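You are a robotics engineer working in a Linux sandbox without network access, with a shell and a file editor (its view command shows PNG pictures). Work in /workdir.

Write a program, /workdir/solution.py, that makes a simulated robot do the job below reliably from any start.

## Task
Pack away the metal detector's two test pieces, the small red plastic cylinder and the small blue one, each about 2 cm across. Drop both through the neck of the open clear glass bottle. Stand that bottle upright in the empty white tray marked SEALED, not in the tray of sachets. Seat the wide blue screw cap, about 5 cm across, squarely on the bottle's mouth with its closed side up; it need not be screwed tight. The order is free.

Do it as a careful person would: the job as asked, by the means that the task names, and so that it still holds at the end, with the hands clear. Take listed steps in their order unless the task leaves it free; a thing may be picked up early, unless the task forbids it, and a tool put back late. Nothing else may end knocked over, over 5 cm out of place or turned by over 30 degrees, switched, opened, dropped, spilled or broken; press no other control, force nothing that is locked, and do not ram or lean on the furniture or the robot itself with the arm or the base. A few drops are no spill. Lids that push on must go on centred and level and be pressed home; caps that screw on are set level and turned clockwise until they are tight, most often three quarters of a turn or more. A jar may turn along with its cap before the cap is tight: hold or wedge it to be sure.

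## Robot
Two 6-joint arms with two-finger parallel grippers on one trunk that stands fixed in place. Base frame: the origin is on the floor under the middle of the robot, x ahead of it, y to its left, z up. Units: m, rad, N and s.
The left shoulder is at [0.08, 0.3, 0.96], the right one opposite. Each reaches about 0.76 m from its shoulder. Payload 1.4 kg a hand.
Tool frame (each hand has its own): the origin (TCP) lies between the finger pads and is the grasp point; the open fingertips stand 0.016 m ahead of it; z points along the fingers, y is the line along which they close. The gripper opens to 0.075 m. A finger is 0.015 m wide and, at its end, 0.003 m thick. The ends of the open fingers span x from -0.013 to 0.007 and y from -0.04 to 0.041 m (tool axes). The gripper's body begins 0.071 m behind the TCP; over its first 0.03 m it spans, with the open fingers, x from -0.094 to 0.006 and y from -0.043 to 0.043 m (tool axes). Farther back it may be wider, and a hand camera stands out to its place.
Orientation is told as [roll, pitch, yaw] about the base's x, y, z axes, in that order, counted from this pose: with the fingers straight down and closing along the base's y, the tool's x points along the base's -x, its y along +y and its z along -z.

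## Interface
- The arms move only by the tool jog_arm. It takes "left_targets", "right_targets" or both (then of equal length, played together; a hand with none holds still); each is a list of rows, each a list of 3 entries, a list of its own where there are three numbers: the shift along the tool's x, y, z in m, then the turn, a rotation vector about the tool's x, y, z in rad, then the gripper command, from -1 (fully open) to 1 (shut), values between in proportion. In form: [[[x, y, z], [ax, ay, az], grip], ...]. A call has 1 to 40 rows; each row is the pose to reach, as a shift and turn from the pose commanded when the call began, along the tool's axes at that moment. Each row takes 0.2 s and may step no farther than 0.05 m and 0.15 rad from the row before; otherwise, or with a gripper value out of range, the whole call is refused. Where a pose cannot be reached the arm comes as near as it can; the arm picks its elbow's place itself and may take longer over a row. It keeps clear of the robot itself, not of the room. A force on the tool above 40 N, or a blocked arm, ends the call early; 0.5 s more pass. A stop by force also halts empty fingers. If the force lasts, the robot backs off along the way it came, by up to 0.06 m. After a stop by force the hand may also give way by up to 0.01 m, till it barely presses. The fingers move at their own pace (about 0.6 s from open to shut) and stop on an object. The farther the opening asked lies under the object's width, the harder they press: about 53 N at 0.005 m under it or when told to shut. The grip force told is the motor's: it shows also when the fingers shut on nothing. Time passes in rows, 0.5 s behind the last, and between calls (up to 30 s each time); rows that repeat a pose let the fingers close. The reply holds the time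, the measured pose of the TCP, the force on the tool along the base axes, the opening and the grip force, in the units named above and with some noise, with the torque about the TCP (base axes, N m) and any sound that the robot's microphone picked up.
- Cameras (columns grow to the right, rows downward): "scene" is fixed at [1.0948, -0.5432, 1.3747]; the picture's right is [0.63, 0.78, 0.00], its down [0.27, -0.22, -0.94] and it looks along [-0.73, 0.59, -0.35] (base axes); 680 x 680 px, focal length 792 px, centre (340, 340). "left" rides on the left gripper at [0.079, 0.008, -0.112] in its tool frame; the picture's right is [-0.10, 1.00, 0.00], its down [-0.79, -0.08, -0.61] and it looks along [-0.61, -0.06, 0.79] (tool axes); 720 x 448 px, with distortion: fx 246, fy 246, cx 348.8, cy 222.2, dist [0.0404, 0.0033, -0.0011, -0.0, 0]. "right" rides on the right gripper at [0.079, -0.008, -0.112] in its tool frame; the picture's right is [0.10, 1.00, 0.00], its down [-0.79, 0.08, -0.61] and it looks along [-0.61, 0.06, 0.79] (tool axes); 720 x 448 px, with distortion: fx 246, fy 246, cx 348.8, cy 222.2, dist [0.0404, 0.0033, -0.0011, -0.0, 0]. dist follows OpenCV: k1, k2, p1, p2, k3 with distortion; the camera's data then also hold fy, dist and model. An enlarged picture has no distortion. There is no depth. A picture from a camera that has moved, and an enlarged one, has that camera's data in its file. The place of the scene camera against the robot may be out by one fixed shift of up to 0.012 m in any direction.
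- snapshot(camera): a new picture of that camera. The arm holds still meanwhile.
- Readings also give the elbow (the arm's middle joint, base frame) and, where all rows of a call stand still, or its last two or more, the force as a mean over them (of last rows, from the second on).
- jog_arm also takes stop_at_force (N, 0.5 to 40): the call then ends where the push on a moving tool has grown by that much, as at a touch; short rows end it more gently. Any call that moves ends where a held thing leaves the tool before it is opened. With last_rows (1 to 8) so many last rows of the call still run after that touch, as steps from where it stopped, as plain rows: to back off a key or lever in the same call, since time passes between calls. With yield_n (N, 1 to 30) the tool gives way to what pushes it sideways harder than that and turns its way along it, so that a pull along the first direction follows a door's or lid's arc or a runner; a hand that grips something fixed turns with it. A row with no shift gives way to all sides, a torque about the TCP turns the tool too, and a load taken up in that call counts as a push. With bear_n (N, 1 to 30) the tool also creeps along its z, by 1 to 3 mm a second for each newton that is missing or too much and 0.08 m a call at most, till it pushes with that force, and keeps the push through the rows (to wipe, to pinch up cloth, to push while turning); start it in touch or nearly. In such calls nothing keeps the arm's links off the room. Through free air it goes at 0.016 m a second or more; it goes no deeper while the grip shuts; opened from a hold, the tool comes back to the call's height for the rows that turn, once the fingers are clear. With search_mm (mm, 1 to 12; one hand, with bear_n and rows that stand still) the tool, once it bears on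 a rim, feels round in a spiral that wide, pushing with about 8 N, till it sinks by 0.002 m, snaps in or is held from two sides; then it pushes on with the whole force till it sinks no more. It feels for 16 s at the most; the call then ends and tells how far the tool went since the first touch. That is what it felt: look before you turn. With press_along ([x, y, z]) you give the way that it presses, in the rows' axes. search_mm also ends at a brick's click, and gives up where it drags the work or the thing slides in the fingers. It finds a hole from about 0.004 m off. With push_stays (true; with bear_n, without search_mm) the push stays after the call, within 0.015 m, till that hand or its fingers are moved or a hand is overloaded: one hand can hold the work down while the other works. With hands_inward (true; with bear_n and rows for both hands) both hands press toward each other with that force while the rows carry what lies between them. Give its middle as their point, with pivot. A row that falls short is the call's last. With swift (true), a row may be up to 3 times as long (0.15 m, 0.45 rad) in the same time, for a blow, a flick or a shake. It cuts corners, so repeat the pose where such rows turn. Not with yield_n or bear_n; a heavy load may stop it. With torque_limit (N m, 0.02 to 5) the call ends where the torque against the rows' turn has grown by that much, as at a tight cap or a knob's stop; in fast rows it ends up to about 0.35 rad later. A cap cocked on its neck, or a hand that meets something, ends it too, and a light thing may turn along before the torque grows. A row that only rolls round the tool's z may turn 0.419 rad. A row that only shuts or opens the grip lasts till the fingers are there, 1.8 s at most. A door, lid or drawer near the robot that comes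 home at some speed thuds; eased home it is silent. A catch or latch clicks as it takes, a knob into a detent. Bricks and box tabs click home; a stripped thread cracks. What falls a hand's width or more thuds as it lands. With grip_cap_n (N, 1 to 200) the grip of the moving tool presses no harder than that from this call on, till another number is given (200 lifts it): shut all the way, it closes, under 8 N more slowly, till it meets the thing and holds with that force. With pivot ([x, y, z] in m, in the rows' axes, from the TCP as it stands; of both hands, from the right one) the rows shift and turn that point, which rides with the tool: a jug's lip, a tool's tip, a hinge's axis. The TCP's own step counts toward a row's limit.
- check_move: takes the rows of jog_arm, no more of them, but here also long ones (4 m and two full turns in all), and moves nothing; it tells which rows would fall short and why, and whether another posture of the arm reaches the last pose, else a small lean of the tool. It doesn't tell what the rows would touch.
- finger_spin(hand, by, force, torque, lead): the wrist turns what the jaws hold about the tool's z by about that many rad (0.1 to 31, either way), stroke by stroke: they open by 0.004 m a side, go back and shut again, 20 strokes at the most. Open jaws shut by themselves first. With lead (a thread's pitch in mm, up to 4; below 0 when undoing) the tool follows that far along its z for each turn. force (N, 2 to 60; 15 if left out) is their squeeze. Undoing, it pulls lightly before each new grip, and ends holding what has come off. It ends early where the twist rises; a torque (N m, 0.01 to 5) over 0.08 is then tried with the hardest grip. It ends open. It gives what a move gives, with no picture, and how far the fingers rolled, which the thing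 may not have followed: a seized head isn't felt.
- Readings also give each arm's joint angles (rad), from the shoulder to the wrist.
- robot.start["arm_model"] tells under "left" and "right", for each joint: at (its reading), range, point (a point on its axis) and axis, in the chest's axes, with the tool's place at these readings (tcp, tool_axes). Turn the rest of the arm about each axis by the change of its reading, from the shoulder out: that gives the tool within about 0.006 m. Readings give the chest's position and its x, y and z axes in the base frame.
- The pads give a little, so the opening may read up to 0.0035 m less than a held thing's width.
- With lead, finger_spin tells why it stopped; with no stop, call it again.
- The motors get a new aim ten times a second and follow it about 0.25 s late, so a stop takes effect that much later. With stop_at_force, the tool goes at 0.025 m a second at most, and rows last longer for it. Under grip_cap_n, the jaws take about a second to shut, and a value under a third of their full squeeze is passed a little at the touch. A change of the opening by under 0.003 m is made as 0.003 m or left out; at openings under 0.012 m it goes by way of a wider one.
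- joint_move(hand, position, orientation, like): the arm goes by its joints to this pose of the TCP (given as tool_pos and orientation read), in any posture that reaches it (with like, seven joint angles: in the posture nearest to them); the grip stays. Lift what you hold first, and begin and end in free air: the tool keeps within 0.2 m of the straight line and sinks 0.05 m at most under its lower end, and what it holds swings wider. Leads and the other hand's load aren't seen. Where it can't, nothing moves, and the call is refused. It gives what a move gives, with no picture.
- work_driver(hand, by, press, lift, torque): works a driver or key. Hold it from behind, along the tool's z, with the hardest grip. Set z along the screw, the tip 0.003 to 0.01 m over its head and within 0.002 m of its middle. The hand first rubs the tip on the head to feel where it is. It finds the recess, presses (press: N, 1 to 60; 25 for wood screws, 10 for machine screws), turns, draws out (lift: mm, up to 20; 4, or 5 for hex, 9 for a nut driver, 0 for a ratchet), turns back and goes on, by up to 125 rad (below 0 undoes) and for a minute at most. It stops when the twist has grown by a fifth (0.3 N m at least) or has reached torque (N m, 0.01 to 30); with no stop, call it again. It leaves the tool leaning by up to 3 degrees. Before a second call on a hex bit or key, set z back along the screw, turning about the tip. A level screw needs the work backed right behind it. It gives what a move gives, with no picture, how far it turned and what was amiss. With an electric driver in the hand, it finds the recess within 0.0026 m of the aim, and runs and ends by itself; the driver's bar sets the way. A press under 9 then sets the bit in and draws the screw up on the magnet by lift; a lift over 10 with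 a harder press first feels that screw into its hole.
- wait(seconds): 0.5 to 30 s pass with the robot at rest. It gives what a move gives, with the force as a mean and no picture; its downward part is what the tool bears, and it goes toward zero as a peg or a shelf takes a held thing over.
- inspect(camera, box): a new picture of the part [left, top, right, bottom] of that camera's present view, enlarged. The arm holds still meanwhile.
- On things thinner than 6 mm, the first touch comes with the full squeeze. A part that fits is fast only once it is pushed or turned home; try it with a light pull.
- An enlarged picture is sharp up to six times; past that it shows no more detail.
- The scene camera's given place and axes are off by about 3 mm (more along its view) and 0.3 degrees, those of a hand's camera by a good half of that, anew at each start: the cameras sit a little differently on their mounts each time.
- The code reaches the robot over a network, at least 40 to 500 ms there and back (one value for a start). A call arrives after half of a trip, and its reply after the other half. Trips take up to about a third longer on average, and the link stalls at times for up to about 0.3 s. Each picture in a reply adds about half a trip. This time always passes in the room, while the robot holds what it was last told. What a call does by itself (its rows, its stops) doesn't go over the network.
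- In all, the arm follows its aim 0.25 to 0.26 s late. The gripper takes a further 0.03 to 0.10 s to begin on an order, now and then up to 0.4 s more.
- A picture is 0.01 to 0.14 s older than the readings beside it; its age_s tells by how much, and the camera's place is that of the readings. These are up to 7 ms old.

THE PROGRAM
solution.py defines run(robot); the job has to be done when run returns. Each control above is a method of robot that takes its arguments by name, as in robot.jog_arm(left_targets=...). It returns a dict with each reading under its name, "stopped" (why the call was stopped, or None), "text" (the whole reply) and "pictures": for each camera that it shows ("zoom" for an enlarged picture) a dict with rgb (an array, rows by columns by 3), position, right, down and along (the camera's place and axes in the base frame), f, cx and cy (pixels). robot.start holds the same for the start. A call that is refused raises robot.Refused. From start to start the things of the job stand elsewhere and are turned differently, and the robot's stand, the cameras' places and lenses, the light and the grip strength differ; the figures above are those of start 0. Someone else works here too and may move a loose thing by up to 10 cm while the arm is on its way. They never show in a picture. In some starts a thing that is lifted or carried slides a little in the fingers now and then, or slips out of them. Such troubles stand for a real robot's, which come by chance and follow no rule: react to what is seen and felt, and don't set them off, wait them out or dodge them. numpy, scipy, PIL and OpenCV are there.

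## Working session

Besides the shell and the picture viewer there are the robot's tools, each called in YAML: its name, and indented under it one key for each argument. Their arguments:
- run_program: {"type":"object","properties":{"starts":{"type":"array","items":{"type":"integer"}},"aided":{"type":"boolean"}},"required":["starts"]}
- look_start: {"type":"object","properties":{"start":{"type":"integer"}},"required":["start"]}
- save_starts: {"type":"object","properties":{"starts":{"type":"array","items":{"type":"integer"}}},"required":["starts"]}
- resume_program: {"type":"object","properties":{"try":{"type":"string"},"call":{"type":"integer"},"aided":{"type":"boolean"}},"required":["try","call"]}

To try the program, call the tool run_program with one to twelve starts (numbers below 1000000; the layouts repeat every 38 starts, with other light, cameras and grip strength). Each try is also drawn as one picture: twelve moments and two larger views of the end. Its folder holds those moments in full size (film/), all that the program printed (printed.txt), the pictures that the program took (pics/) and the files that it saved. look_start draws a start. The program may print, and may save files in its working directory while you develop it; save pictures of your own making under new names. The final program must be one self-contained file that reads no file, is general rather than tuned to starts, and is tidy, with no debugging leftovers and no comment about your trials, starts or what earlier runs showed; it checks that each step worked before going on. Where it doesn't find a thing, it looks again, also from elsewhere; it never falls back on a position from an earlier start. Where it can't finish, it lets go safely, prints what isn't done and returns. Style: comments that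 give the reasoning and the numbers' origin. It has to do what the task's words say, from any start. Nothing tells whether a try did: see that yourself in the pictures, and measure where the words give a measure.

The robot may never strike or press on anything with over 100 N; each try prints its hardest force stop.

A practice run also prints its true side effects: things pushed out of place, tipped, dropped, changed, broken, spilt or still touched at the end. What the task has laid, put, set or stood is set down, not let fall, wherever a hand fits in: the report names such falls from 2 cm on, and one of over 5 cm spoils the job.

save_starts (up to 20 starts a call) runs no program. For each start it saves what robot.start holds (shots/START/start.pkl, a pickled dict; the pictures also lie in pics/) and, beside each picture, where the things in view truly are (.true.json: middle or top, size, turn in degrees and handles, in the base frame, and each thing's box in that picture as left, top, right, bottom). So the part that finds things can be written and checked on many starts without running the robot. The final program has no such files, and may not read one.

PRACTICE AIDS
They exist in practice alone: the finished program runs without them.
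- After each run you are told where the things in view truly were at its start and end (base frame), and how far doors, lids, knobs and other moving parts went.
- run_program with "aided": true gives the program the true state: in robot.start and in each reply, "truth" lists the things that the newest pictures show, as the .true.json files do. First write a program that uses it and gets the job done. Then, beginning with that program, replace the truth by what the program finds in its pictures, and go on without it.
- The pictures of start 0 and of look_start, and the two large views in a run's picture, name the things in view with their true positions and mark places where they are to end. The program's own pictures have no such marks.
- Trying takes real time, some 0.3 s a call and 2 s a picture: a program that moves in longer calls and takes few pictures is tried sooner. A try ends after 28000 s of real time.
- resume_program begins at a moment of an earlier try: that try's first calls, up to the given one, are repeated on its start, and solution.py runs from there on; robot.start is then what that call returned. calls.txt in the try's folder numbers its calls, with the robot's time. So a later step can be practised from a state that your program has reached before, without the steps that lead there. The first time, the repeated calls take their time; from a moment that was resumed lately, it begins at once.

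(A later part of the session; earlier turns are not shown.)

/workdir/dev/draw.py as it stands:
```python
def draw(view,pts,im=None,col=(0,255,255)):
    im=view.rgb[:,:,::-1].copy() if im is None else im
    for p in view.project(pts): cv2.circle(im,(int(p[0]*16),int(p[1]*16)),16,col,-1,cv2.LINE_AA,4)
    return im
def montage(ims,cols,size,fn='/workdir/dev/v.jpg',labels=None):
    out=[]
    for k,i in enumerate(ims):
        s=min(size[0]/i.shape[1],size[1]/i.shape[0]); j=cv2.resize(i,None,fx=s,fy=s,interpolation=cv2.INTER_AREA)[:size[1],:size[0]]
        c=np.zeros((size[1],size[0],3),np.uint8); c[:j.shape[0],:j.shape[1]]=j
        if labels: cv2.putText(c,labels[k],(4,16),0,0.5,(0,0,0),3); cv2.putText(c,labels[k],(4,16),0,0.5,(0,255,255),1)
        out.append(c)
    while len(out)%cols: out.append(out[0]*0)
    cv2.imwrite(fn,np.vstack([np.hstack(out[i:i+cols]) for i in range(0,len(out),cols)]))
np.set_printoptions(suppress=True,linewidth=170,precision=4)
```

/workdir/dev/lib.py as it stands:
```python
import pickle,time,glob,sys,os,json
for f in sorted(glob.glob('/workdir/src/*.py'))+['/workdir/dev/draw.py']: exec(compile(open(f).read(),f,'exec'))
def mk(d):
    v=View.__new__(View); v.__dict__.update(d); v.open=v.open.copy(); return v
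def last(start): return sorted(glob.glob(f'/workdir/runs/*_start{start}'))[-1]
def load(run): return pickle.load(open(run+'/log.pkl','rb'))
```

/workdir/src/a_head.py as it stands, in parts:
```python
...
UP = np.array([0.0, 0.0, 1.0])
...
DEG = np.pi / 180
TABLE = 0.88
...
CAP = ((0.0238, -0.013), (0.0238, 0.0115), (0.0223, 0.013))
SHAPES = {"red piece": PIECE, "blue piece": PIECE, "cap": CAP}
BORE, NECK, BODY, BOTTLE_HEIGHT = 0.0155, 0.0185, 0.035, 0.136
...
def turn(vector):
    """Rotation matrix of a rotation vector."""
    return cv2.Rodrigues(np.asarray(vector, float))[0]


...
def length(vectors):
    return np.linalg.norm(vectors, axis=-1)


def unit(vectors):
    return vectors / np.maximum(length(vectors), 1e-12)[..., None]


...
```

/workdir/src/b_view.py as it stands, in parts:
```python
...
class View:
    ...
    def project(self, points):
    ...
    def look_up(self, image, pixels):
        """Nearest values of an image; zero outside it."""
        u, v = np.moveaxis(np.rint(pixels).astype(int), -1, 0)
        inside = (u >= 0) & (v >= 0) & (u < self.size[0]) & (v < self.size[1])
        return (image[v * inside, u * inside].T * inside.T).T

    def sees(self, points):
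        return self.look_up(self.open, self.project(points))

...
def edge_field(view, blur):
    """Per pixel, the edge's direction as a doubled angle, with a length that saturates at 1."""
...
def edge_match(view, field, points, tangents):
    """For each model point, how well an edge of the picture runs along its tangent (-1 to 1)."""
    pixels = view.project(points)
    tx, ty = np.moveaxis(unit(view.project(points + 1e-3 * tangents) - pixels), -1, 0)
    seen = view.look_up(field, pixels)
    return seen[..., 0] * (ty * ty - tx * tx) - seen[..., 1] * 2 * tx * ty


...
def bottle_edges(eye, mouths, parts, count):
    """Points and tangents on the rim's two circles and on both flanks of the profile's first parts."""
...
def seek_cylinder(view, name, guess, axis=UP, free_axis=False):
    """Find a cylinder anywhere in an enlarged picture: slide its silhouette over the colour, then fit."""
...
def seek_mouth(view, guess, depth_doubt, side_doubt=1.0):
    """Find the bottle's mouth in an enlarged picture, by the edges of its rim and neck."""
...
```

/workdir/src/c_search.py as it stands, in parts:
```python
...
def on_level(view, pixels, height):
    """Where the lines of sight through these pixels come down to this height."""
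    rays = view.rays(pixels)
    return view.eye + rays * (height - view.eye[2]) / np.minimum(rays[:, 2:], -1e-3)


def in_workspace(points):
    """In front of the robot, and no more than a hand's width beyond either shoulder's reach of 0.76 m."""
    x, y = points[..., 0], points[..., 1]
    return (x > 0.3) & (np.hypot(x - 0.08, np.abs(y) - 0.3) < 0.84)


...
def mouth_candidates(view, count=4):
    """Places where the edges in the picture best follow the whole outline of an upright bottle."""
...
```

run_program:
  starts: [2,4,5,8,13,15,17,19]
  aided: true

```text
start 2: the program ran to its end; ended at 15 s after 16 calls; force stops 0; side effects: lab bottle/cap lies loose on lab bottle, it isn't pressed or screwed on; picture: runs/012_start2/film.png
truly, at the start (base frame, m): test piece middle [0.454, 0.016, 0.891], turned 94.0 degrees; lab bottle middle [0.635, 0.14, 0.948], turned 97.0 degrees; test piece middle [0.443, 0.11, 0.891], turned -45.0 degrees; tray middle [0.494, -0.157, 0.9], turned 2.0 degrees; cap middle [0.48, 0.169, 0.893], turned 90.0 degrees; powder sachet middle [0.479, 0.446, 0.888], turned 89.0 degrees; desiccant canister middle [0.529, -0.331, 0.894], turned 80.0 degrees; desiccant dish middle [0.55, -0.35, 0.891], turned 90.0 degrees; desiccant canister middle [0.571, -0.331, 0.894], turned 66.0 degrees; powder sachet middle [0.477, 0.517, 0.888], turned 88.0 degrees; powder sachet middle [0.477, 0.517, 0.896], turned 87.0 degrees; powder sachet middle [0.564, 0.446, 0.888], turned 92.0 degrees; powder sachet middle [0.564, 0.446, 0.896], turned 92.0 degrees; pill bottle middle [0.53, -0.53, 0.929], turned 46.0 degrees; tray middle [0.52, 0.55, 0.895], turned -90.0 degrees; powder sachet middle [0.477, 0.584, 0.888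], turned 93.0 degrees
truly, at the end (base frame, m): test piece middle [0.454, 0.016, 0.891], turned 94.0 degrees; lab bottle middle [0.635, 0.14, 0.948], turned 97.0 degrees; test piece middle [0.443, 0.11, 0.891], turned -45.0 degrees; tray middle [0.494, -0.157, 0.9], turned 2.0 degrees; cap middle [0.48, 0.169, 0.893], turned 90.0 degrees; desiccant canister middle [0.529, -0.331, 0.894], turned 80.0 degrees; desiccant canister middle [0.528, -0.372, 0.894], turned -72.0 degrees; desiccant canister middle [0.571, -0.331, 0.894], turned 66.0 degrees; desiccant dish middle [0.55, -0.35, 0.891], turned 90.0 degrees; powder sachet middle [0.479, 0.446, 0.888], turned 89.0 degrees; desiccant canister middle [0.571, -0.371, 0.894], turned -154.0 degrees; powder sachet middle [0.564, 0.446, 0.896], turned 92.0 degrees; powder sachet middle [0.564, 0.446, 0.888], turned 92.0 degrees; status sign middle [0.7, -0.281, 0.917], turned 90.0 degrees

start 4: the program ran to its end; ended at 14 s after 19 calls; force stops 0; side effects: lab bottle/cap lies loose on lab bottle, it isn't pressed or screwed on; picture: runs/012_start4/film.png
truly, at the start (base frame, m): test piece middle [0.546, 0.02, 0.891], turned 44.0 degrees; lab bottle middle [0.685, 0.146, 0.948], turned 113.0 degrees; test piece middle [0.664, 0.014, 0.891], turned 115.0 degrees; tray middle [0.599, -0.236, 0.9], turned -33.0 degrees; cap middle [0.58, 0.212, 0.893], turned 90.0 degrees; powder sachet middle [0.579, 0.346, 0.888], turned 89.0 degrees; powder sachet middle [0.577, 0.417, 0.888], turned 88.0 degrees; powder sachet middle [0.577, 0.417, 0.896], turned 87.0 degrees; powder sachet middle [0.577, 0.484, 0.888], turned 93.0 degrees; powder sachet middle [0.577, 0.484, 0.896],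 turned 90.0 degrees; desiccant canister middle [0.629, -0.431, 0.894], turned 80.0 degrees; tray middle [0.62, 0.45, 0.895], turned -90.0 degrees; powder sachet middle [0.664, 0.346, 0.896], turned 92.0 degrees; desiccant canister middle [0.628, -0.472, 0.894], turned -72.0 degrees; powder sachet middle [0.665, 0.415, 0.888], turned 89.0 degrees; powder sachet middle [0.665, 0.415, 0.896], turned 90.0 degrees
truly, at the end (base frame, m): test piece middle [0.546, 0.02, 0.891], turned 44.0 degrees; lab bottle middle [0.685, 0.146, 0.948], turned 113.0 degrees; test piece middle [0.664, 0.014, 0.891], turned 115.0 degrees; tray middle [0.599, -0.236, 0.9], turned -33.0 degrees; cap middle [0.58, 0.212, 0.893], turned 90.0 degrees; powder sachet middle [0.579, 0.346, 0.888], turned 89.0 degrees; powder sachet middle [0.577, 0.417, 0.896], turned 87.0 degrees; powder sachet middle [0.577, 0.417, 0.888], turned 88.0 degrees; powder sachet middle [0.664, 0.346, 0.896], turned 92.0 degrees; powder sachet middle [0.664, 0.346, 0.888], turned 92.0 degrees; desiccant canister middle [0.629, -0.431, 0.894], turned 80.0 degrees

start 5: the program ran to its end; ended at 17 s after 20 calls; force stops 0; side effects: lab bottle/cap lies loose on lab bottle, it isn't pressed or screwed on; picture: runs/012_start5/film.png
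truly, at the start (base frame, m): test piece middle [0.579, 0.059, 0.891], turned 132.0 degrees; lab bottle middle [0.62, 0.239, 0.948], turned 67.0 degrees; test piece middle [0.49, 0.202, 0.891], turned 118.0 degrees; tray middle [0.57, -0.189, 0.9], turned -13.0 degrees; cap middle [0.53, 0.26, 0.893], turned 90.0 degrees; powder sachet middle [0.529, 0.346, 0.888], turned 89.0 degrees; powder sachet middle [0.527, 0.417, 0.888], turned 88.0 degrees; powder sachet middle [0.527, 0.417, 0.896], turned 87.0 degrees; powder sachet middle [0.614, 0.346, 0.896], turned 92.0 degrees; powder sachet middle [0.527, 0.484, 0.888], turned 93.0 degrees; powder sachet middle [0.527, 0.484, 0.896], turned 90.0 degrees; tray middle [0.57, 0.45, 0.895], turned -90.0 degrees; powder sachet middle [0.615, 0.415, 0.896], turned 90.0 degrees; powder sachet middle [0.526, 0.553, 0.888], turned 91.0 degrees; powder sachet middle [0.614, 0.484, 0.888], turned 89.0 degrees; powder sachet middle [0.614, 0.484, 0.896], turned 89.0 degrees
truly, at the end (base frame, m): test piece middle [0.579, 0.059, 0.891], turned 132.0 degrees; lab bottle middle [0.62, 0.239, 0.948], turned 67.0 degrees; test piece middle [0.49, 0.202, 0.891], turned 118.0 degrees; tray middle [0.57, -0.189, 0.9], turned -13.0 degrees; cap middle [0.53, 0.26, 0.893], turned 90.0 degrees; powder sachet middle [0.529, 0.346, 0.888], turned 89.0 degrees; powder sachet middle [0.527, 0.417, 0.896], turned 87.0 degrees; powder sachet middle [0.614, 0.346, 0.896], turned 92.0 degrees; powder sachet middle [0.527, 0.417, 0.888], turned 88.0 degrees; powder sachet middle [0.614, 0.346, 0.888], turned 92.0 degrees; desiccant canister middle [0.579, -0.431, 0.894], turned 80.0 degrees; powder sachet middle [0.615, 0.415, 0.896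], turned 90.0 degrees

start 8: the program ran to its end; ended at 20 s after 19 calls; force stops 0; side effects: lab bottle/cap lies loose on lab bottle, it isn't pressed or screwed on; picture: runs/012_start8/film.png
truly, at the start (base frame, m): test piece middle [0.637, -0.138, 0.891], turned -130.0 degrees; lab bottle middle [0.576, -0.062, 0.948], turned 73.0 degrees; test piece middle [0.602, 0.052, 0.891], turned -80.0 degrees; tray middle [0.577, -0.287, 0.9], turned 106.0 degrees; cap middle [0.546, 0.1, 0.893], turned 90.0 degrees; powder sachet middle [0.577, 0.434, 0.896], turned 90.0 degrees; tray middle [0.62, 0.4, 0.895], turned -90.0 degrees; powder sachet middle [0.576, 0.503, 0.888], turned 91.0 degrees; powder sachet middle [0.665, 0.365, 0.896], turned 90.0 degrees; desiccant canister middle [0.629, -0.481, 0.894], turned 80.0 degrees; powder sachet middle [0.664, 0.434, 0.888], turned 89.0 degrees; powder sachet middle [0.664, 0.434, 0.896], turned 89.0 degrees; desiccant canister middle [0.628, -0.522, 0.894], turned -72.0 degrees; desiccant dish middle [0.65, -0.5, 0.891], turned 90.0 degrees; desiccant canister middle [0.671, -0.481, 0.894], turned 66.0 degrees; powder sachet middle [0.661, 0.504, 0.888], turned 88.0 degrees
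truly, at the end (base frame, m): test piece middle [0.637, -0.138, 0.891], turned -130.0 degrees; lab bottle middle [0.576, -0.062, 0.948], turned 73.0 degrees; test piece middle [0.602, 0.052, 0.891], turned -80.0 degrees; tray middle [0.577, -0.287, 0.9], turned 106.0 degrees; cap middle [0.546, 0.1, 0.893], turned 90.0 degrees; powder sachet middle [0.579, 0.296, 0.888], turned 89.0 degrees; powder sachet middle [0.577, 0.367, 0.896], turned 87.0 degrees; powder sachet middle [0.577, 0.367, 0.888], turned 88.0 degrees; powder sachet middle [0.664, 0.296, 0.896], turned 92.0 degrees; powder sachet middle [0.577, 0.434, 0.896], turned 90.0 degrees; powder sachet middle [0.664, 0.296, 0.888], turned 92.0 degrees; powder sachet middle [0.577, 0.434, 0.888], turned 93.0 degrees; tray middle [0.62, 0.4, 0.895], turned -90.0 degrees; powder sachet middle [0.665, 0.365, 0.896], turned 90.0 degrees; powder sachet middle [0.665, 0.365, 0.888], turned 89.0 degrees

start 13: the program ran to its end; ended at 15 s after 20 calls; force stops 0; side effects: lab bottle/cap lies loose on lab bottle, it isn't pressed or screwed on; picture: runs/012_start13/film.png
truly, at the start (base frame, m): test piece middle [0.658, 0.072, 0.891], turned -85.0 degrees; lab bottle middle [0.72, 0.099, 0.948], turned 180.0 degrees; test piece middle [0.591, 0.134, 0.891], turned 117.0 degrees; tray middle [0.653, -0.178, 0.9], turned 73.0 degrees; cap middle [0.63, 0.206, 0.893], turned 90.0 degrees; powder sachet middle [0.627, 0.417, 0.896], turned 87.0 degrees; powder sachet middle [0.627, 0.484, 0.888], turned 93.0 degrees; powder sachet middle [0.627, 0.484, 0.896], turned 90.0 degrees; tray middle [0.67, 0.45, 0.895], turned -90.0 degrees; desiccant canister middle [0.679, -0.431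, 0.894], turned 80.0 degrees; desiccant canister middle [0.678, -0.472, 0.894], turned -72.0 degrees; powder sachet middle [0.715, 0.415, 0.896], turned 90.0 degrees; desiccant dish middle [0.7, -0.45, 0.891], turned 90.0 degrees; powder sachet middle [0.626, 0.553, 0.888], turned 91.0 degrees; desiccant canister middle [0.721, -0.431, 0.894], turned 66.0 degrees; powder sachet middle [0.714, 0.484, 0.888], turned 89.0 degrees
truly, at the end (base frame, m): test piece middle [0.658, 0.072, 0.891], turned -85.0 degrees; lab bottle middle [0.72, 0.099, 0.948], turned 180.0 degrees; test piece middle [0.591, 0.134, 0.891], turned 117.0 degrees; tray middle [0.653, -0.178, 0.9], turned 73.0 degrees; cap middle [0.63, 0.206, 0.893], turned 90.0 degrees; powder sachet middle [0.629, 0.346, 0.888], turned 89.0 degrees; powder sachet middle [0.627, 0.417, 0.896], turned 87.0 degrees; powder sachet middle [0.627, 0.417, 0.888], turned 88.0 degrees

start 15: the program ran to its end; ended at 19 s after 20 calls; force stops 0; side effects: lab bottle/cap lies loose on lab bottle, it isn't pressed or screwed on; picture: runs/012_start15/film.png
truly, at the start (base frame, m): test piece middle [0.638, -0.097, 0.891], turned 14.0 degrees; lab bottle middle [0.717, -0.071, 0.948], turned -74.0 degrees; test piece middle [0.603, 0.04, 0.891], turned -1.0 degrees; tray middle [0.639, -0.288, 0.9], turned -44.0 degrees; cap middle [0.589, 0.1, 0.893], turned 90.0 degrees; powder sachet middle [0.627, 0.434, 0.896], turned 90.0 degrees; tray middle [0.67, 0.4, 0.895], turned -90.0 degrees; powder sachet middle [0.626, 0.503, 0.888], turned 91.0 degrees; desiccant canister middle [0.679, -0.481, 0.894], turned 80.0 degrees; powder sachet middle [0.714, 0.434, 0.896], turned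 89.0 degrees; desiccant canister middle [0.678, -0.522, 0.894], turned -72.0 degrees; desiccant dish middle [0.7, -0.5, 0.891], turned 90.0 degrees; desiccant canister middle [0.721, -0.481, 0.894], turned 66.0 degrees; powder sachet middle [0.711, 0.504, 0.888], turned 88.0 degrees; powder sachet middle [0.711, 0.504, 0.896], turned 88.0 degrees; desiccant canister middle [0.721, -0.521, 0.894], turned -154.0 degrees
truly, at the end (base frame, m): test piece middle [0.638, -0.097, 0.891], turned 14.0 degrees; lab bottle middle [0.717, -0.071, 0.948], turned -74.0 degrees; test piece middle [0.603, 0.04, 0.891], turned -1.0 degrees; tray middle [0.639, -0.288, 0.9], turned -44.0 degrees; cap middle [0.589, 0.1, 0.893], turned 90.0 degrees; powder sachet middle [0.629, 0.296, 0.888], turned 89.0 degrees; powder sachet middle [0.627, 0.367, 0.896], turned 87.0 degrees

start 17: the program ran to its end; ended at 18 s after 17 calls; force stops 0; side effects: lab bottle/cap lies loose on lab bottle, it isn't pressed or screwed on; picture: runs/012_start17/film.png
truly, at the start (base frame, m): test piece middle [0.491, 0.02, 0.891], turned -6.0 degrees; lab bottle middle [0.646, 0.137, 0.948], turned -109.0 degrees; test piece middle [0.466, 0.116, 0.891], turned 36.0 degrees; tray middle [0.561, -0.144, 0.9], turned 87.0 degrees; cap middle [0.48, 0.22, 0.893], turned 90.0 degrees; powder sachet middle [0.479, 0.446, 0.888], turned 89.0 degrees; desiccant canister middle [0.529, -0.331, 0.894], turned 80.0 degrees; desiccant canister middle [0.528, -0.372, 0.894], turned -72.0 degrees; desiccant dish middle [0.55, -0.35, 0.891], turned 90.0 degrees; desiccant canister middle [0.571, -0.331, 0.894], turned 66.0 degrees; powder sachet middle [0.477, 0.517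, 0.888], turned 88.0 degrees; powder sachet middle [0.477, 0.517, 0.896], turned 87.0 degrees; powder sachet middle [0.564, 0.446, 0.888], turned 92.0 degrees; powder sachet middle [0.564, 0.446, 0.896], turned 92.0 degrees; pill bottle middle [0.53, -0.53, 0.929], turned 46.0 degrees; tray middle [0.52, 0.55, 0.895], turned -90.0 degrees
truly, at the end (base frame, m): test piece middle [0.491, 0.02, 0.891], turned -6.0 degrees; lab bottle middle [0.646, 0.137, 0.948], turned -109.0 degrees; test piece middle [0.466, 0.116, 0.891], turned 36.0 degrees; tray middle [0.561, -0.144, 0.9], turned 87.0 degrees; cap middle [0.48, 0.22, 0.893], turned 90.0 degrees; desiccant canister middle [0.529, -0.331, 0.894], turned 80.0 degrees; desiccant canister middle [0.528, -0.372, 0.894], turned -72.0 degrees; desiccant canister middle [0.571, -0.331, 0.894], turned 66.0 degrees; desiccant dish middle [0.55, -0.35, 0.891], turned 90.0 degrees; desiccant canister middle [0.571, -0.371, 0.894], turned -154.0 degrees; powder sachet middle [0.479, 0.446, 0.888], turned 89.0 degrees; powder sachet middle [0.564, 0.446, 0.896], turned 92.0 degrees; powder sachet middle [0.564, 0.446, 0.888], turned 92.0 degrees; status sign middle [0.7, -0.23, 0.917], turned 90.0 degrees

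start 19: the program ran to its end; ended at 15 s after 20 calls; force stops 0; side effects: lab bottle/cap lies loose on lab bottle, it isn't pressed or screwed on; picture: runs/012_start19/film.png
truly, at the start (base frame, m): test piece middle [0.738, 0.077, 0.891], turned -84.0 degrees; lab bottle middle [0.749, 0.187, 0.948], turned 153.0 degrees; test piece middle [0.587, 0.214, 0.891], turned -48.0 degrees; tray middle [0.674, -0.087, 0.9], turned -114.0 degrees; cap middle [0.63, 0.267, 0.893], turned 90.0 degrees; powder sachet middle [0.629, 0.396, 0.888], turned 89.0 degrees; powder sachet middle [0.627, 0.467, 0.888], turned 88.0 degrees; powder sachet middle [0.627, 0.467, 0.896], turned 87.0 degrees; desiccant canister middle [0.679, -0.381, 0.894], turned 80.0 degrees; desiccant canister middle [0.678, -0.422, 0.894], turned -72.0 degrees; desiccant dish middle [0.7, -0.4, 0.891], turned 90.0 degrees; powder sachet middle [0.627, 0.534, 0.888], turned 93.0 degrees; powder sachet middle [0.627, 0.534, 0.896], turned 90.0 degrees; powder sachet middle [0.714, 0.396, 0.896], turned 92.0 degrees; desiccant canister middle [0.721, -0.381, 0.894], turned 66.0 degrees; tray middle [0.67, 0.5, 0.895], turned -90.0 degrees
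truly, at the end (base frame, m): test piece middle [0.738, 0.077, 0.891], turned -84.0 degrees; lab bottle middle [0.749, 0.187, 0.948], turned 153.0 degrees; test piece middle [0.587, 0.214, 0.891], turned -48.0 degrees; tray middle [0.674, -0.087, 0.9], turned -114.0 degrees; cap middle [0.63, 0.267, 0.893], turned 90.0 degrees
```

```bash
cd /workdir && cat > /tmp/a.py <<'E'
exec(open('/workdir/dev/lib.py').read())
S=[2,8,15,19]
ims=[];lab=[]
for s in S:
    L=load(last(s))
    for e in L:
        if e[0]=='look' and e[1]!='scene': ims.append(e[2]['rgb'][:,:,::-1]); lab.append(f'{s} {e[1]}')
montage(ims,2,(720,448),labels=lab)
E
python3 /tmp/a.py
```

```text
(no output)
```

View /workdir/dev/v.jpg

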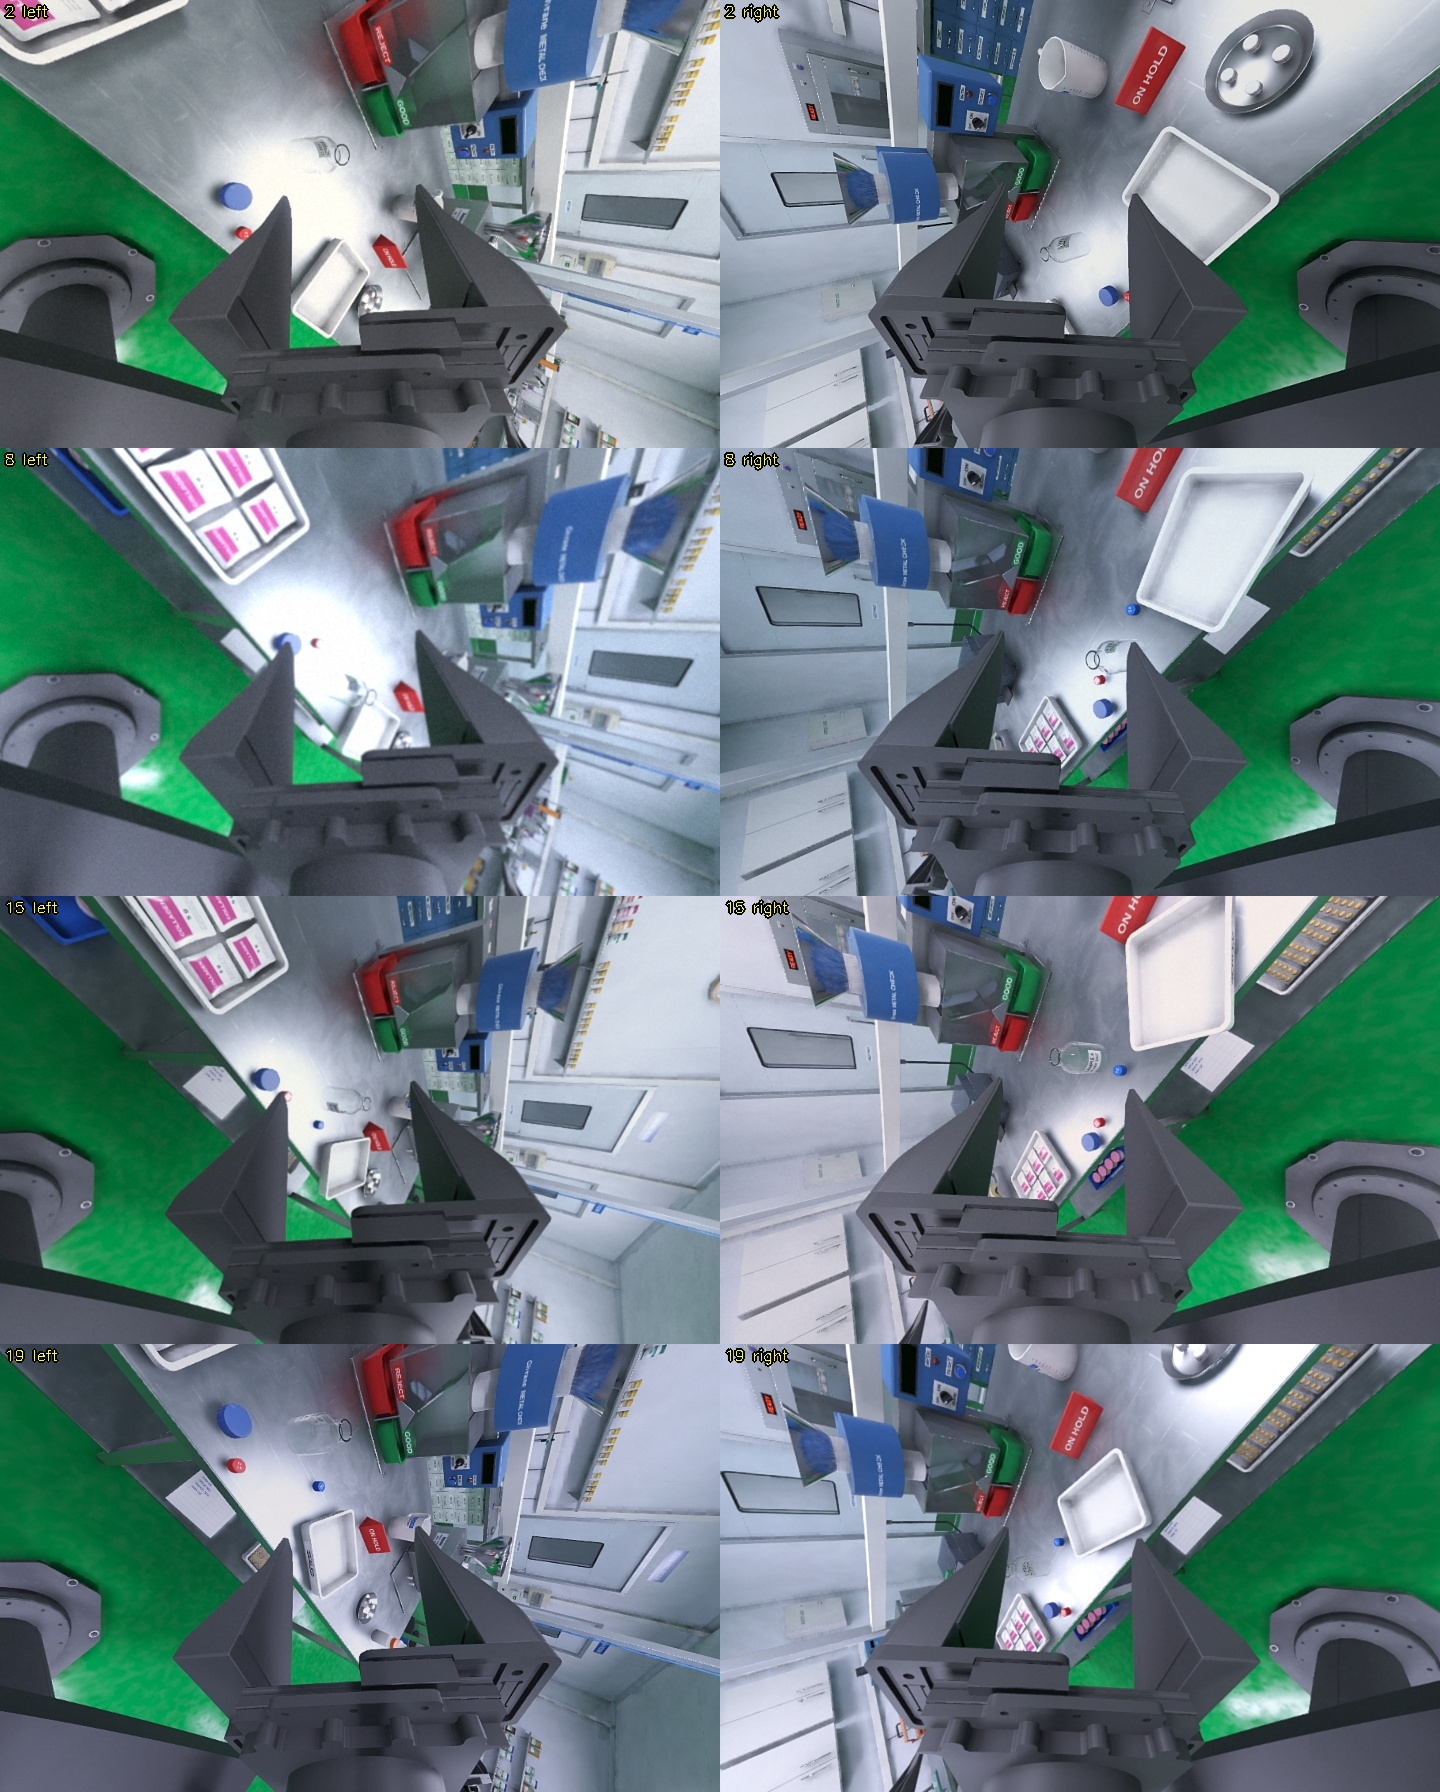

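```bash
cd /workdir && cat > /tmp/a.py <<'E'
exec(open('/workdir/dev/lib.py').read())
S=[2,4,5,8,13,15,17,19]
for s in S:
    L=load(last(s)); print('==',s)
    out={}
    for e in L:
        if e[0] in('cap','test piece'):
            v=mk(e[2]); X=e[3]
            names=['cap'] if e[0]=='cap' else ['red piece','blue piece']
            c,a,q=max((seek_cylinder(v,n,X) for n in names),key=lambda f:f[2]-5*length(f[0]-X))
            out.setdefault(e[1],[]).append('%s %s q%.2f'%(e[0][0],((c-X)*1e3).round().astype(int),q))
        if e[0]=='bottle':
            v=mk(e[2]); X=e[3]; M=X
            c,a,q=seek_mouth(v,X,0.02,0.02)
            P,T=bottle_edges(v.eye,c,4,20); q2=edge_match(v,edge_field(v,1.5),P,T).mean()/v.sees(P).mean()
            out.setdefault(e[1],[]).append('B %s q%.2f %.2f'%(((c-X)*1e3).round().astype(int),q,q2))
    for e in L:
        if e[0]=='look':
            v=mk(e[2]); out[e[1]].append(str([int(length(c-M)*1e3) for c in mouth_candidates(v)]))
    for k in out: print(' ',k[0],'|'.join(sorted(out[k],key=lambda x:x[0])))
E
python3 /tmp/a.py
```

```text
== 2
  l B [-3  1 15] q0.82 0.77|[16, 191, 32, 222]|c [-2  0 11] q0.98|t [-2 -1  9] q0.51
  r B [17 -7 -6] q0.80 0.84|[19, 94, 494, 480]
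  s B [ 9 10 16] q0.68 0.65|[180, 51, 494, 193]|c [10 10 14] q0.95|t [ 9 12 12] q0.92|t [ 8 15 11] q0.93
== 4
  l B [ 3 -6  6] q0.73 0.73|[177, 214, 242, 288]|c [ 4 -6  4] q0.94|t [ 2 -5  7] q0.96
  r B [-1  0  9] q0.81 0.78|[165, 437, 79, 15]|c [-2 -1  8] q0.92|t [-3 -3 11] q0.93|t [-3 -3 11] q0.96
  s B [-7 -2 19] q0.76 0.71|[58, 115, 872, 856]|c [-29  19   6] q0.30|t [-10   0   9] q0.37|t [ 0 -1 -1] q0.00
== 5
  l B [3 3 2] q0.78 0.63|[130, 7, 110, 491]|c [ 4  2 -2] q0.94|t [1 5 5] q0.63|t [3 3 1] q0.97
  r B [ 7 -3 -1] q0.84 0.79|[431, 118, 436, 477]|c [ 7 -3 -2] q0.60|t [ 7 -3 -2] q0.90|t [ 6 -8  3] q0.77
  s B [8 8 1] q0.67 0.68|[212, 50, 278, 427]|c [8 5 0] q0.96|t [8 6 0] q0.92|t [ 8 10 -3] q0.96
== 8
  l B [-2 -3 17] q0.77 0.79|[29, 360, 418, 294]|t [-16  28  25] q0.15|t [ 19 -29 -49] q0.51
  r B [ 6 -6 -5] q0.82 0.75|[9, 87, 170, 279]|c [ 7 -4 -7] q0.94|t [ 6 -6 -5] q0.95|t [ 6 -7 -4] q0.95
  s B [ 0 -4 11] q0.87 0.81|[29, 289, 546, 1037]|c [ 0 -6  9] q0.88|t [-1 -8  9] q0.87|t [ 0 -6 10] q0.86
== 13
  l B [-1 -4 13] q0.75 0.72|[197, 14, 256, 283]|c [-1 -2 12] q0.95|t [-2 -3 12] q0.92|t [-2 -2 13] q0.93
  r B [-3  3 17] q0.76 0.74|[146, 241, 501, 498]|c [-4  3 16] q0.94|t [-6  0 19] q0.94|t [-5  0 19] q0.96
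  s B [ -3 -12   7] q0.79 0.77|[31, 612, 839, 274]|c [ -2 -13   5] q0.89|t [ -3 -14   5] q0.90|t [ -3 -14   5] q0.89
== 15
  l B [  9  -1 -12] q0.85 0.86|[7, 389, 292, 62]|c [  9   0 -13] q0.94|t [  8  -1 -13] q0.88|t [  9  -1 -14] q0.57
  r B [ 4 -5 -4] q0.79 0.77|[5, 189, 262, 384]|c [ 4 -3 -5] q0.92|t [ 3 -5 -3] q0.95|t [ 3 -6 -2] q0.97
  s B [ 6  1 11] q0.91 0.87|[311, 26, 519, 745]|c [ 5 -1  9] q0.85|t [ 4 -4  0] q0.37|t [ 4 -3  8] q0.89
== 17
  l B [1 2 4] q0.80 0.76|[218, 9, 306, 268]|c [2 2 0] q0.99|t [2 2 2] q0.76
  r B [10 -1 -8] q0.81 0.84|[8, 507, 432, 361]|t [  9  -2 -11] q0.62
  s B [2 0 4] q0.79 0.78|[142, 7, 462, 507]|c [ 2 -2  2] q0.97|t [ 3 -4  4] q0.70|t [1 1 1] q0.90
== 19
  l B [8 1 1] q0.75 0.75|[200, 5, 225, 371]|c [ 8  1 -1] q0.93|t [6 2 2] q0.91|t [7 2 2] q0.93
  r B [ 25  26 -20] q0.45 0.50|[193, 299, 477, 593]|c [ 1 -6  1] q0.94|t [ 0 -8  3] q0.96|t [ 0 -7  2] q0.97
  s B [ 2 -3 14] q0.79 0.79|[31, 74, 601, 272]|c [ 23 -23  23] q0.30|t [-1  0 10] q0.85|t [-2  1 11] q0.94
```

```bash
cd /workdir && cat > dev/data.py <<'E'
def dataset(runs):
    out=[]
    for r in runs:
        L=load(r); V={}; T={}
        for e in L:
            if e[0]=='look':
                for t in e[3]: T[(t['name'],round(t['size'][0],2) if t['name']=='tray' else 0, tuple(t['centre']) if t['name']=='test piece' else 0)]=t
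        for e in L:
            if e[0]!='look': continue
            offs=[]
            for f in L:
                if f[0] in('cap','test piece') and f[1]==e[1]:
                    v=mk(f[2]); X=f[3]
                    c,a,q=max((seek_cylinder(v,n,X) for n in (['cap'] if f[0]=='cap' else ['red piece','blue piece'])),key=lambda g:g[2]-5*length(g[0]-X))
                    if q>0.8 and length(c-X)<.03: offs.append(c-X)
                if f[0]=='bottle' and f[1]==e[1]:
                    c,a,q=seek_mouth(mk(f[2]),f[3],0.02,0.02)
                    if q>0.66: offs.append(c-f[3])
            v=mk(e[2]); v.eye=v.eye-np.median(offs,0); V[e[1]]=v.__dict__
        out.append((r.split('/')[-1],V,list(T.values())))
    return out
E
cat > /tmp/a.py <<'E'
exec(open('/workdir/dev/lib.py').read()); exec(open('/workdir/dev/data.py').read())
pickle.dump(dataset(sorted(glob.glob('/workdir/runs/01[12]_*'))),open('dev/views.pkl','wb'))
E
python3 /tmp/a.py
cat > /tmp/b.py <<'E'
exec(open('/workdir/dev/lib.py').read())
D=pickle.load(open('dev/views.pkl','rb'))
def ef(view,blur,k,sig,fl,hp):
    image = cv2.GaussianBlur(view.rgb.astype(np.float32), (0, 0), blur)
    gx, gy = (cv2.Sobel(image, -1, *order, scale=0.125) for order in ((1, 0), (0, 1)))
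    field = np.dstack([(gx * gx - gy * gy).mean(2), (2 * gx * gy).mean(2)])
    power = length(field)
    floor = max(fl * np.percentile(power[::3, ::3], 30), (0.7 / blur) ** 2)
    f=field / (power + floor+k*cv2.GaussianBlur(power,(0,0),sig))[..., None] * view.open[..., None]
    return f-hp*cv2.GaussianBlur(f,(0,0),sig)
VAR=[(0.9,0,4,12,0),(0.9,0,4,3,0),(0.7,0,4,3,0),(0.7,0,4,3,1),(0.7,0,8,3,1),(0.7,0.5,4,3,0),(0.7,0.5,4,3,1),(0.7,0.5,4,1,1),(0.5,0.5,4,2,1)]
res={}
for name,V,T in D[4:]:
    M=np.array([t for t in T if t['name']=='lab bottle'][0]['centre'])+0.068*UP
    for cam,d in V.items():
        v=mk(d)
        if not v.sees(M): continue
        pixels = np.indices(v.size // 2).T * 2
        places = on_level(v, pixels, TABLE + BOTTLE_HEIGHT); places=places[in_workspace(places)]
        F=np.dstack([ef(v,*p) for p in VAR]).astype(np.float32); sc=[]
        for some in np.array_split(places,30):
            P,Tn=bottle_edges(v.eye,some,4,6); px=v.project(P); tx,ty=np.moveaxis(unit(v.project(P+1e-3*Tn)-px),-1,0)
            s=v.look_up(F,px); m=s[...,0::2]*(ty*ty-tx*tx)[...,None]-s[...,1::2]*(2*tx*ty)[...,None]
            a,b=m[:,:48].mean(1),m[:,48:].mean(1)
            sc.append(np.c_[(a+b)/2,np.sqrt(np.maximum(a,0)*np.maximum(b,0))])
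        sc=np.concatenate(sc); dd=length(places-M)
        res.setdefault(name[:3]+('s' if cam=='scene' else 'h'),[]).append(sc[dd<0.012].max(0)/sc[dd>0.04].max(0))
np.set_printoptions(precision=2)
for k,r in res.items(): print(k,len(r)); print(np.median(r,0)); print(np.min(r,0)); print((np.array(r)>1).sum(0))
E
time python3 /tmp/b.py
```

```text
011h 8
[0.73 0.78 0.76 0.74 0.74 0.71 0.65 0.66 0.66 0.67 0.76 0.82 0.74 0.73 0.72 0.62 0.63 0.68]
[0.29 0.36 0.39 0.46 0.43 0.4  0.45 0.45 0.45 0.   0.   0.   0.   0.   0.   0.   0.   0.  ]
[0 0 1 1 1 1 2 2 2 0 0 0 0 0 2 0 0 1]
011s 6
[1.12 1.05 1.14 1.23 1.24 1.26 1.2  1.2  1.24 1.19 1.12 1.24 1.32 1.27 1.36 1.31 1.29 1.35]
[0.83 0.83 0.91 0.95 1.03 0.94 0.85 0.86 0.88 0.88 0.87 0.91 1.17 1.13 0.93 1.03 1.05 1.08]
[5 4 4 5 6 4 5 5 5 5 4 4 6 6 4 6 6 6]
012h 16
[0.91 0.94 0.97 1.04 1.01 0.98 1.01 1.   1.1  0.94 0.97 1.02 1.09 1.07 1.07 1.03 1.04 1.16]
[0.29 0.32 0.39 0.38 0.42 0.46 0.47 0.47 0.53 0.28 0.31 0.39 0.35 0.38 0.47 0.48 0.48 0.53]
[ 6  6  7  9  8  8  8  8 11  6  8  9 10 10  9 10 10 12]
012s 8
[1.05 1.01 1.06 1.11 1.07 1.14 1.12 1.12 1.13 1.18 1.1  1.16 1.15 1.14 1.24 1.24 1.25 1.25]
[0.66 0.65 0.72 0.45 0.49 0.74 0.51 0.5  0.59 0.75 0.74 0.83 0.52 0.55 0.93 0.58 0.58 0.66]
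[5 4 5 6 5 6 6 6 7 6 6 6 7 7 6 6 6 7]
real	0m46.569s
user	0m50.349s
sys	0m0.332s
```

```bash
cd /workdir && cat > /tmp/b.py <<'E'
exec(open('/workdir/dev/lib.py').read())
D=pickle.load(open('dev/views.pkl','rb'))
def ef(view,blur,sm,k,sig,fl,hp):
    image = cv2.GaussianBlur(view.rgb.astype(np.float32), (0, 0), blur)
    gx, gy = (cv2.Sobel(image, -1, *order, scale=0.125) for order in ((1, 0), (0, 1)))
    field = cv2.GaussianBlur(np.dstack([(gx * gx - gy * gy).mean(2), (2 * gx * gy).mean(2)]),(0,0),sm)
    power = length(field)
    floor = max(fl * np.percentile(power[::3, ::3], 30), 1)
    f=field / (power + floor+k*cv2.GaussianBlur(power,(0,0),sig))[..., None] * view.open[..., None]
    return f-hp*cv2.GaussianBlur(f,(0,0),sig)
VAR=[(0.5,0.1,0.5,4,2,1),(0.3,0.8,0.5,4,2,1),(0.3,0.8,0,4,4,1),(0.3,0.8,0,6,4,1),(0.3,0.8,0.3,6,4,0.7),(0.3,0.8,0.5,6,4,0),(0.3,1.2,0.3,6,4,0.7),(0.3,0.8,0.3,6,12,0.7)]
res={}
G=np.dstack([np.mgrid[0.35:0.9:0.004,-0.6:0.6:0.004].transpose(1,2,0),np.full((138,300),1.016)])
for name,V,T in D[2:]:
    M=np.array([t for t in T if t['name']=='lab bottle'][0]['centre'])+0.068*UP
    tot=0
    for cam,d in V.items():
        v=mk(d)
        pixels = np.indices(v.size // 2).T * 2
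        allp = on_level(v, pixels, TABLE + BOTTLE_HEIGHT).reshape(*pixels.shape[:2],3); ok=in_workspace(allp); places=allp[ok]
        F=np.dstack([ef(v,*p) for p in VAR]).astype(np.float32); sc=[]
        for some in np.array_split(places,30):
            P,Tn=bottle_edges(v.eye,some,4,6); px=v.project(P); tx,ty=np.moveaxis(unit(v.project(P+1e-3*Tn)-px),-1,0)
            s=v.look_up(F,px); m=s[...,0::2]*(ty*ty-tx*tx)[...,None]-s[...,1::2]*(2*tx*ty)[...,None]
            a,b=m[:,:48].mean(1),m[:,48:].mean(1)
            sc.append(np.sqrt(np.maximum(a,0)*np.maximum(b,0)))
        sc=np.concatenate(sc); dd=length(places-M)
        S=np.zeros(ok.shape+(len(VAR),)); S[ok]=sc
        tot=tot+v.look_up(ndimage.maximum_filter(S,(3,3,1)),v.project(G).clip(0,v.size-3)/2)
        if v.sees(M): res.setdefault(name[:3]+('s' if cam=='scene' else 'h'),[]).append(sc[dd<0.012].max(0)/sc[dd>0.04].max(0))
    dd=length(G-M); res.setdefault(name[:3]+'F',[]).append(tot[dd<0.012].max(0)/tot[dd>0.04].max(0))
np.set_printoptions(precision=2)
for k,r in res.items(): print(k,len(r),np.median(r,0),np.min(r,0),(np.array(r)>1).sum(0))
E
time python3 /tmp/b.py
```

```text
011h 12 [0.63 0.73 0.72 0.8  0.77 0.74 0.73 0.76] [0. 0. 0. 0. 0. 0. 0. 0.] [1 5 4 3 4 3 4 2]
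011s 8 [1.42 1.57 1.44 1.53 1.54 1.53 1.52 1.56] [1.08 1.18 1.14 1.18 1.24 1.15 1.3  1.24] [8 8 8 8 8 8 8 8]
011F 8 [1.3  1.47 1.29 1.29 1.51 1.73 1.54 1.53] [0.94 1.09 0.99 0.81 0.83 0.97 0.79 0.77] [5 8 6 7 7 7 7 7]
012h 16 [1.16 1.42 1.42 1.42 1.39 1.36 1.43 1.39] [0.53 0.61 0.68 0.71 0.66 0.68 0.62 0.63] [12 13 14 14 14 13 14 14]
012s 8 [1.25 1.33 1.19 1.28 1.43 1.37 1.34 1.41] [0.66 0.85 0.87 0.88 1.06 1.02 1.03 1.05] [7 7 7 7 8 8 8 8]
012F 8 [2.12 2.34 2.31 2.25 2.7  2.75 2.87 2.81] [1.29 1.43 1.7  1.83 1.95 2.03 2.21 2.2 ] [8 8 8 8 8 8 8 8]
real	0m56.887s
user	1m1.687s
sys	0m0.328s
```

```bash
cd /workdir && cat > /tmp/b.py <<'E'
exec(open('/workdir/dev/lib.py').read())
D=pickle.load(open('dev/views.pkl','rb'))
ims=[];lab=[];avg={0.2:[],0.3:[]}
for i,(name,V,T) in enumerate(D):
  for t in T:
    if t['name']!='tray': continue
    sz=max(t['size'][:2]); 
    c=np.array(t['centre'])+UP*t['size'][2]/2; R=turn([0,0,t['yaw']*DEG])
    g=(np.indices((400,300)).T-[199.5,149.5])*0.001; P=c+np.dstack([g,0*g[...,0]])@R.T
    for cam,d in V.items():
        v=mk(d); f=cv2.remap(v.rgb[:,:,::-1],v.project(P).astype(np.float32),None,cv2.INTER_LINEAR)
        if sz<.25 and i in(10,11,13,16): ims.append(f); lab.append(name+cam)
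        if cam==('right' if sz<.25 else 'left') and v.sees(P).mean()>.8: avg[round(sz,1)].append(f)
print(t, [t for t in T if t['name']=='tray'])
for k in avg:
    a=np.mean(avg[k],0); ims.append(a.astype(np.uint8)); lab.append('avg')
    h=100 if k==.2 else 150; w=80 if k==.2 else 95
    print(k,len(avg[k])); print(a[120:180,200+h-16:200+h+6,1].mean(0).round(),a[120:180,200-h+15:200-h-7:-1,1].mean(0).round(),a[150+w-16:150+w+6,170:230,1].mean(1).round(),a[150-w+15:150-w-7:-1,170:230,1].mean(1).round(),sep='\n')
montage(ims,3,(400,300),labels=lab)
E
time python3 /tmp/b.py
```

```text
{'name': 'tray', 'centre': [0.62, 0.4, 0.895], 'size': [0.3, 0.19, 0.03], 'yaw': -90.0, 'tilt': 0, 'foot_top_z': [0.88, 0.91]} [{'name': 'tray', 'centre': [0.577, -0.287, 0.9], 'size': [0.2, 0.16, 0.04], 'yaw': 106.0, 'tilt': 0, 'foot_top_z': [0.88, 0.92]}, {'name': 'tray', 'centre': [0.62, 0.4, 0.895], 'size': [0.3, 0.19, 0.03], 'yaw': -90.0, 'tilt': 0, 'foot_top_z': [0.88, 0.91]}]
0.2 15
[208. 208. 209. 210. 212. 213. 215. 216. 217. 219. 220. 221. 221. 222. 222. 222. 221. 219. 215. 209. 197. 180.]
[218. 218. 217. 217. 217. 217. 216. 216. 216. 216. 216. 216. 217. 220. 224. 228. 231. 232. 231. 228. 221. 207.]
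[216. 215. 214. 213. 214. 214. 214. 214. 214. 214. 216. 217. 220. 223. 227. 229. 230. 229. 225. 216. 201. 181.]
[217. 216. 216. 215. 215. 214. 213. 213. 212. 212. 213. 215. 218. 222. 230. 235. 237. 236. 232. 224. 213. 195.]
0.3 4
[119. 115. 117. 125. 136. 146. 155. 163. 171. 182. 196. 212. 228. 239. 244. 245. 245. 238. 221. 196. 166. 138.]
[169. 174. 177. 180. 183. 185. 187. 188. 189. 189. 190. 191. 192. 195. 199. 203. 207. 210. 213. 214. 213. 210.]
[194. 196. 198. 200. 201. 203. 205. 208. 212. 216. 222. 228. 233. 238. 241. 242. 241. 238. 232. 222. 207. 189.]
[166. 171. 176. 181. 184. 186. 189. 194. 203. 213. 223. 229. 233. 235. 237. 240. 242. 243. 244. 244. 242. 235.]
real	0m0.956s
user	0m0.:00s
sys	0m0.171s
```

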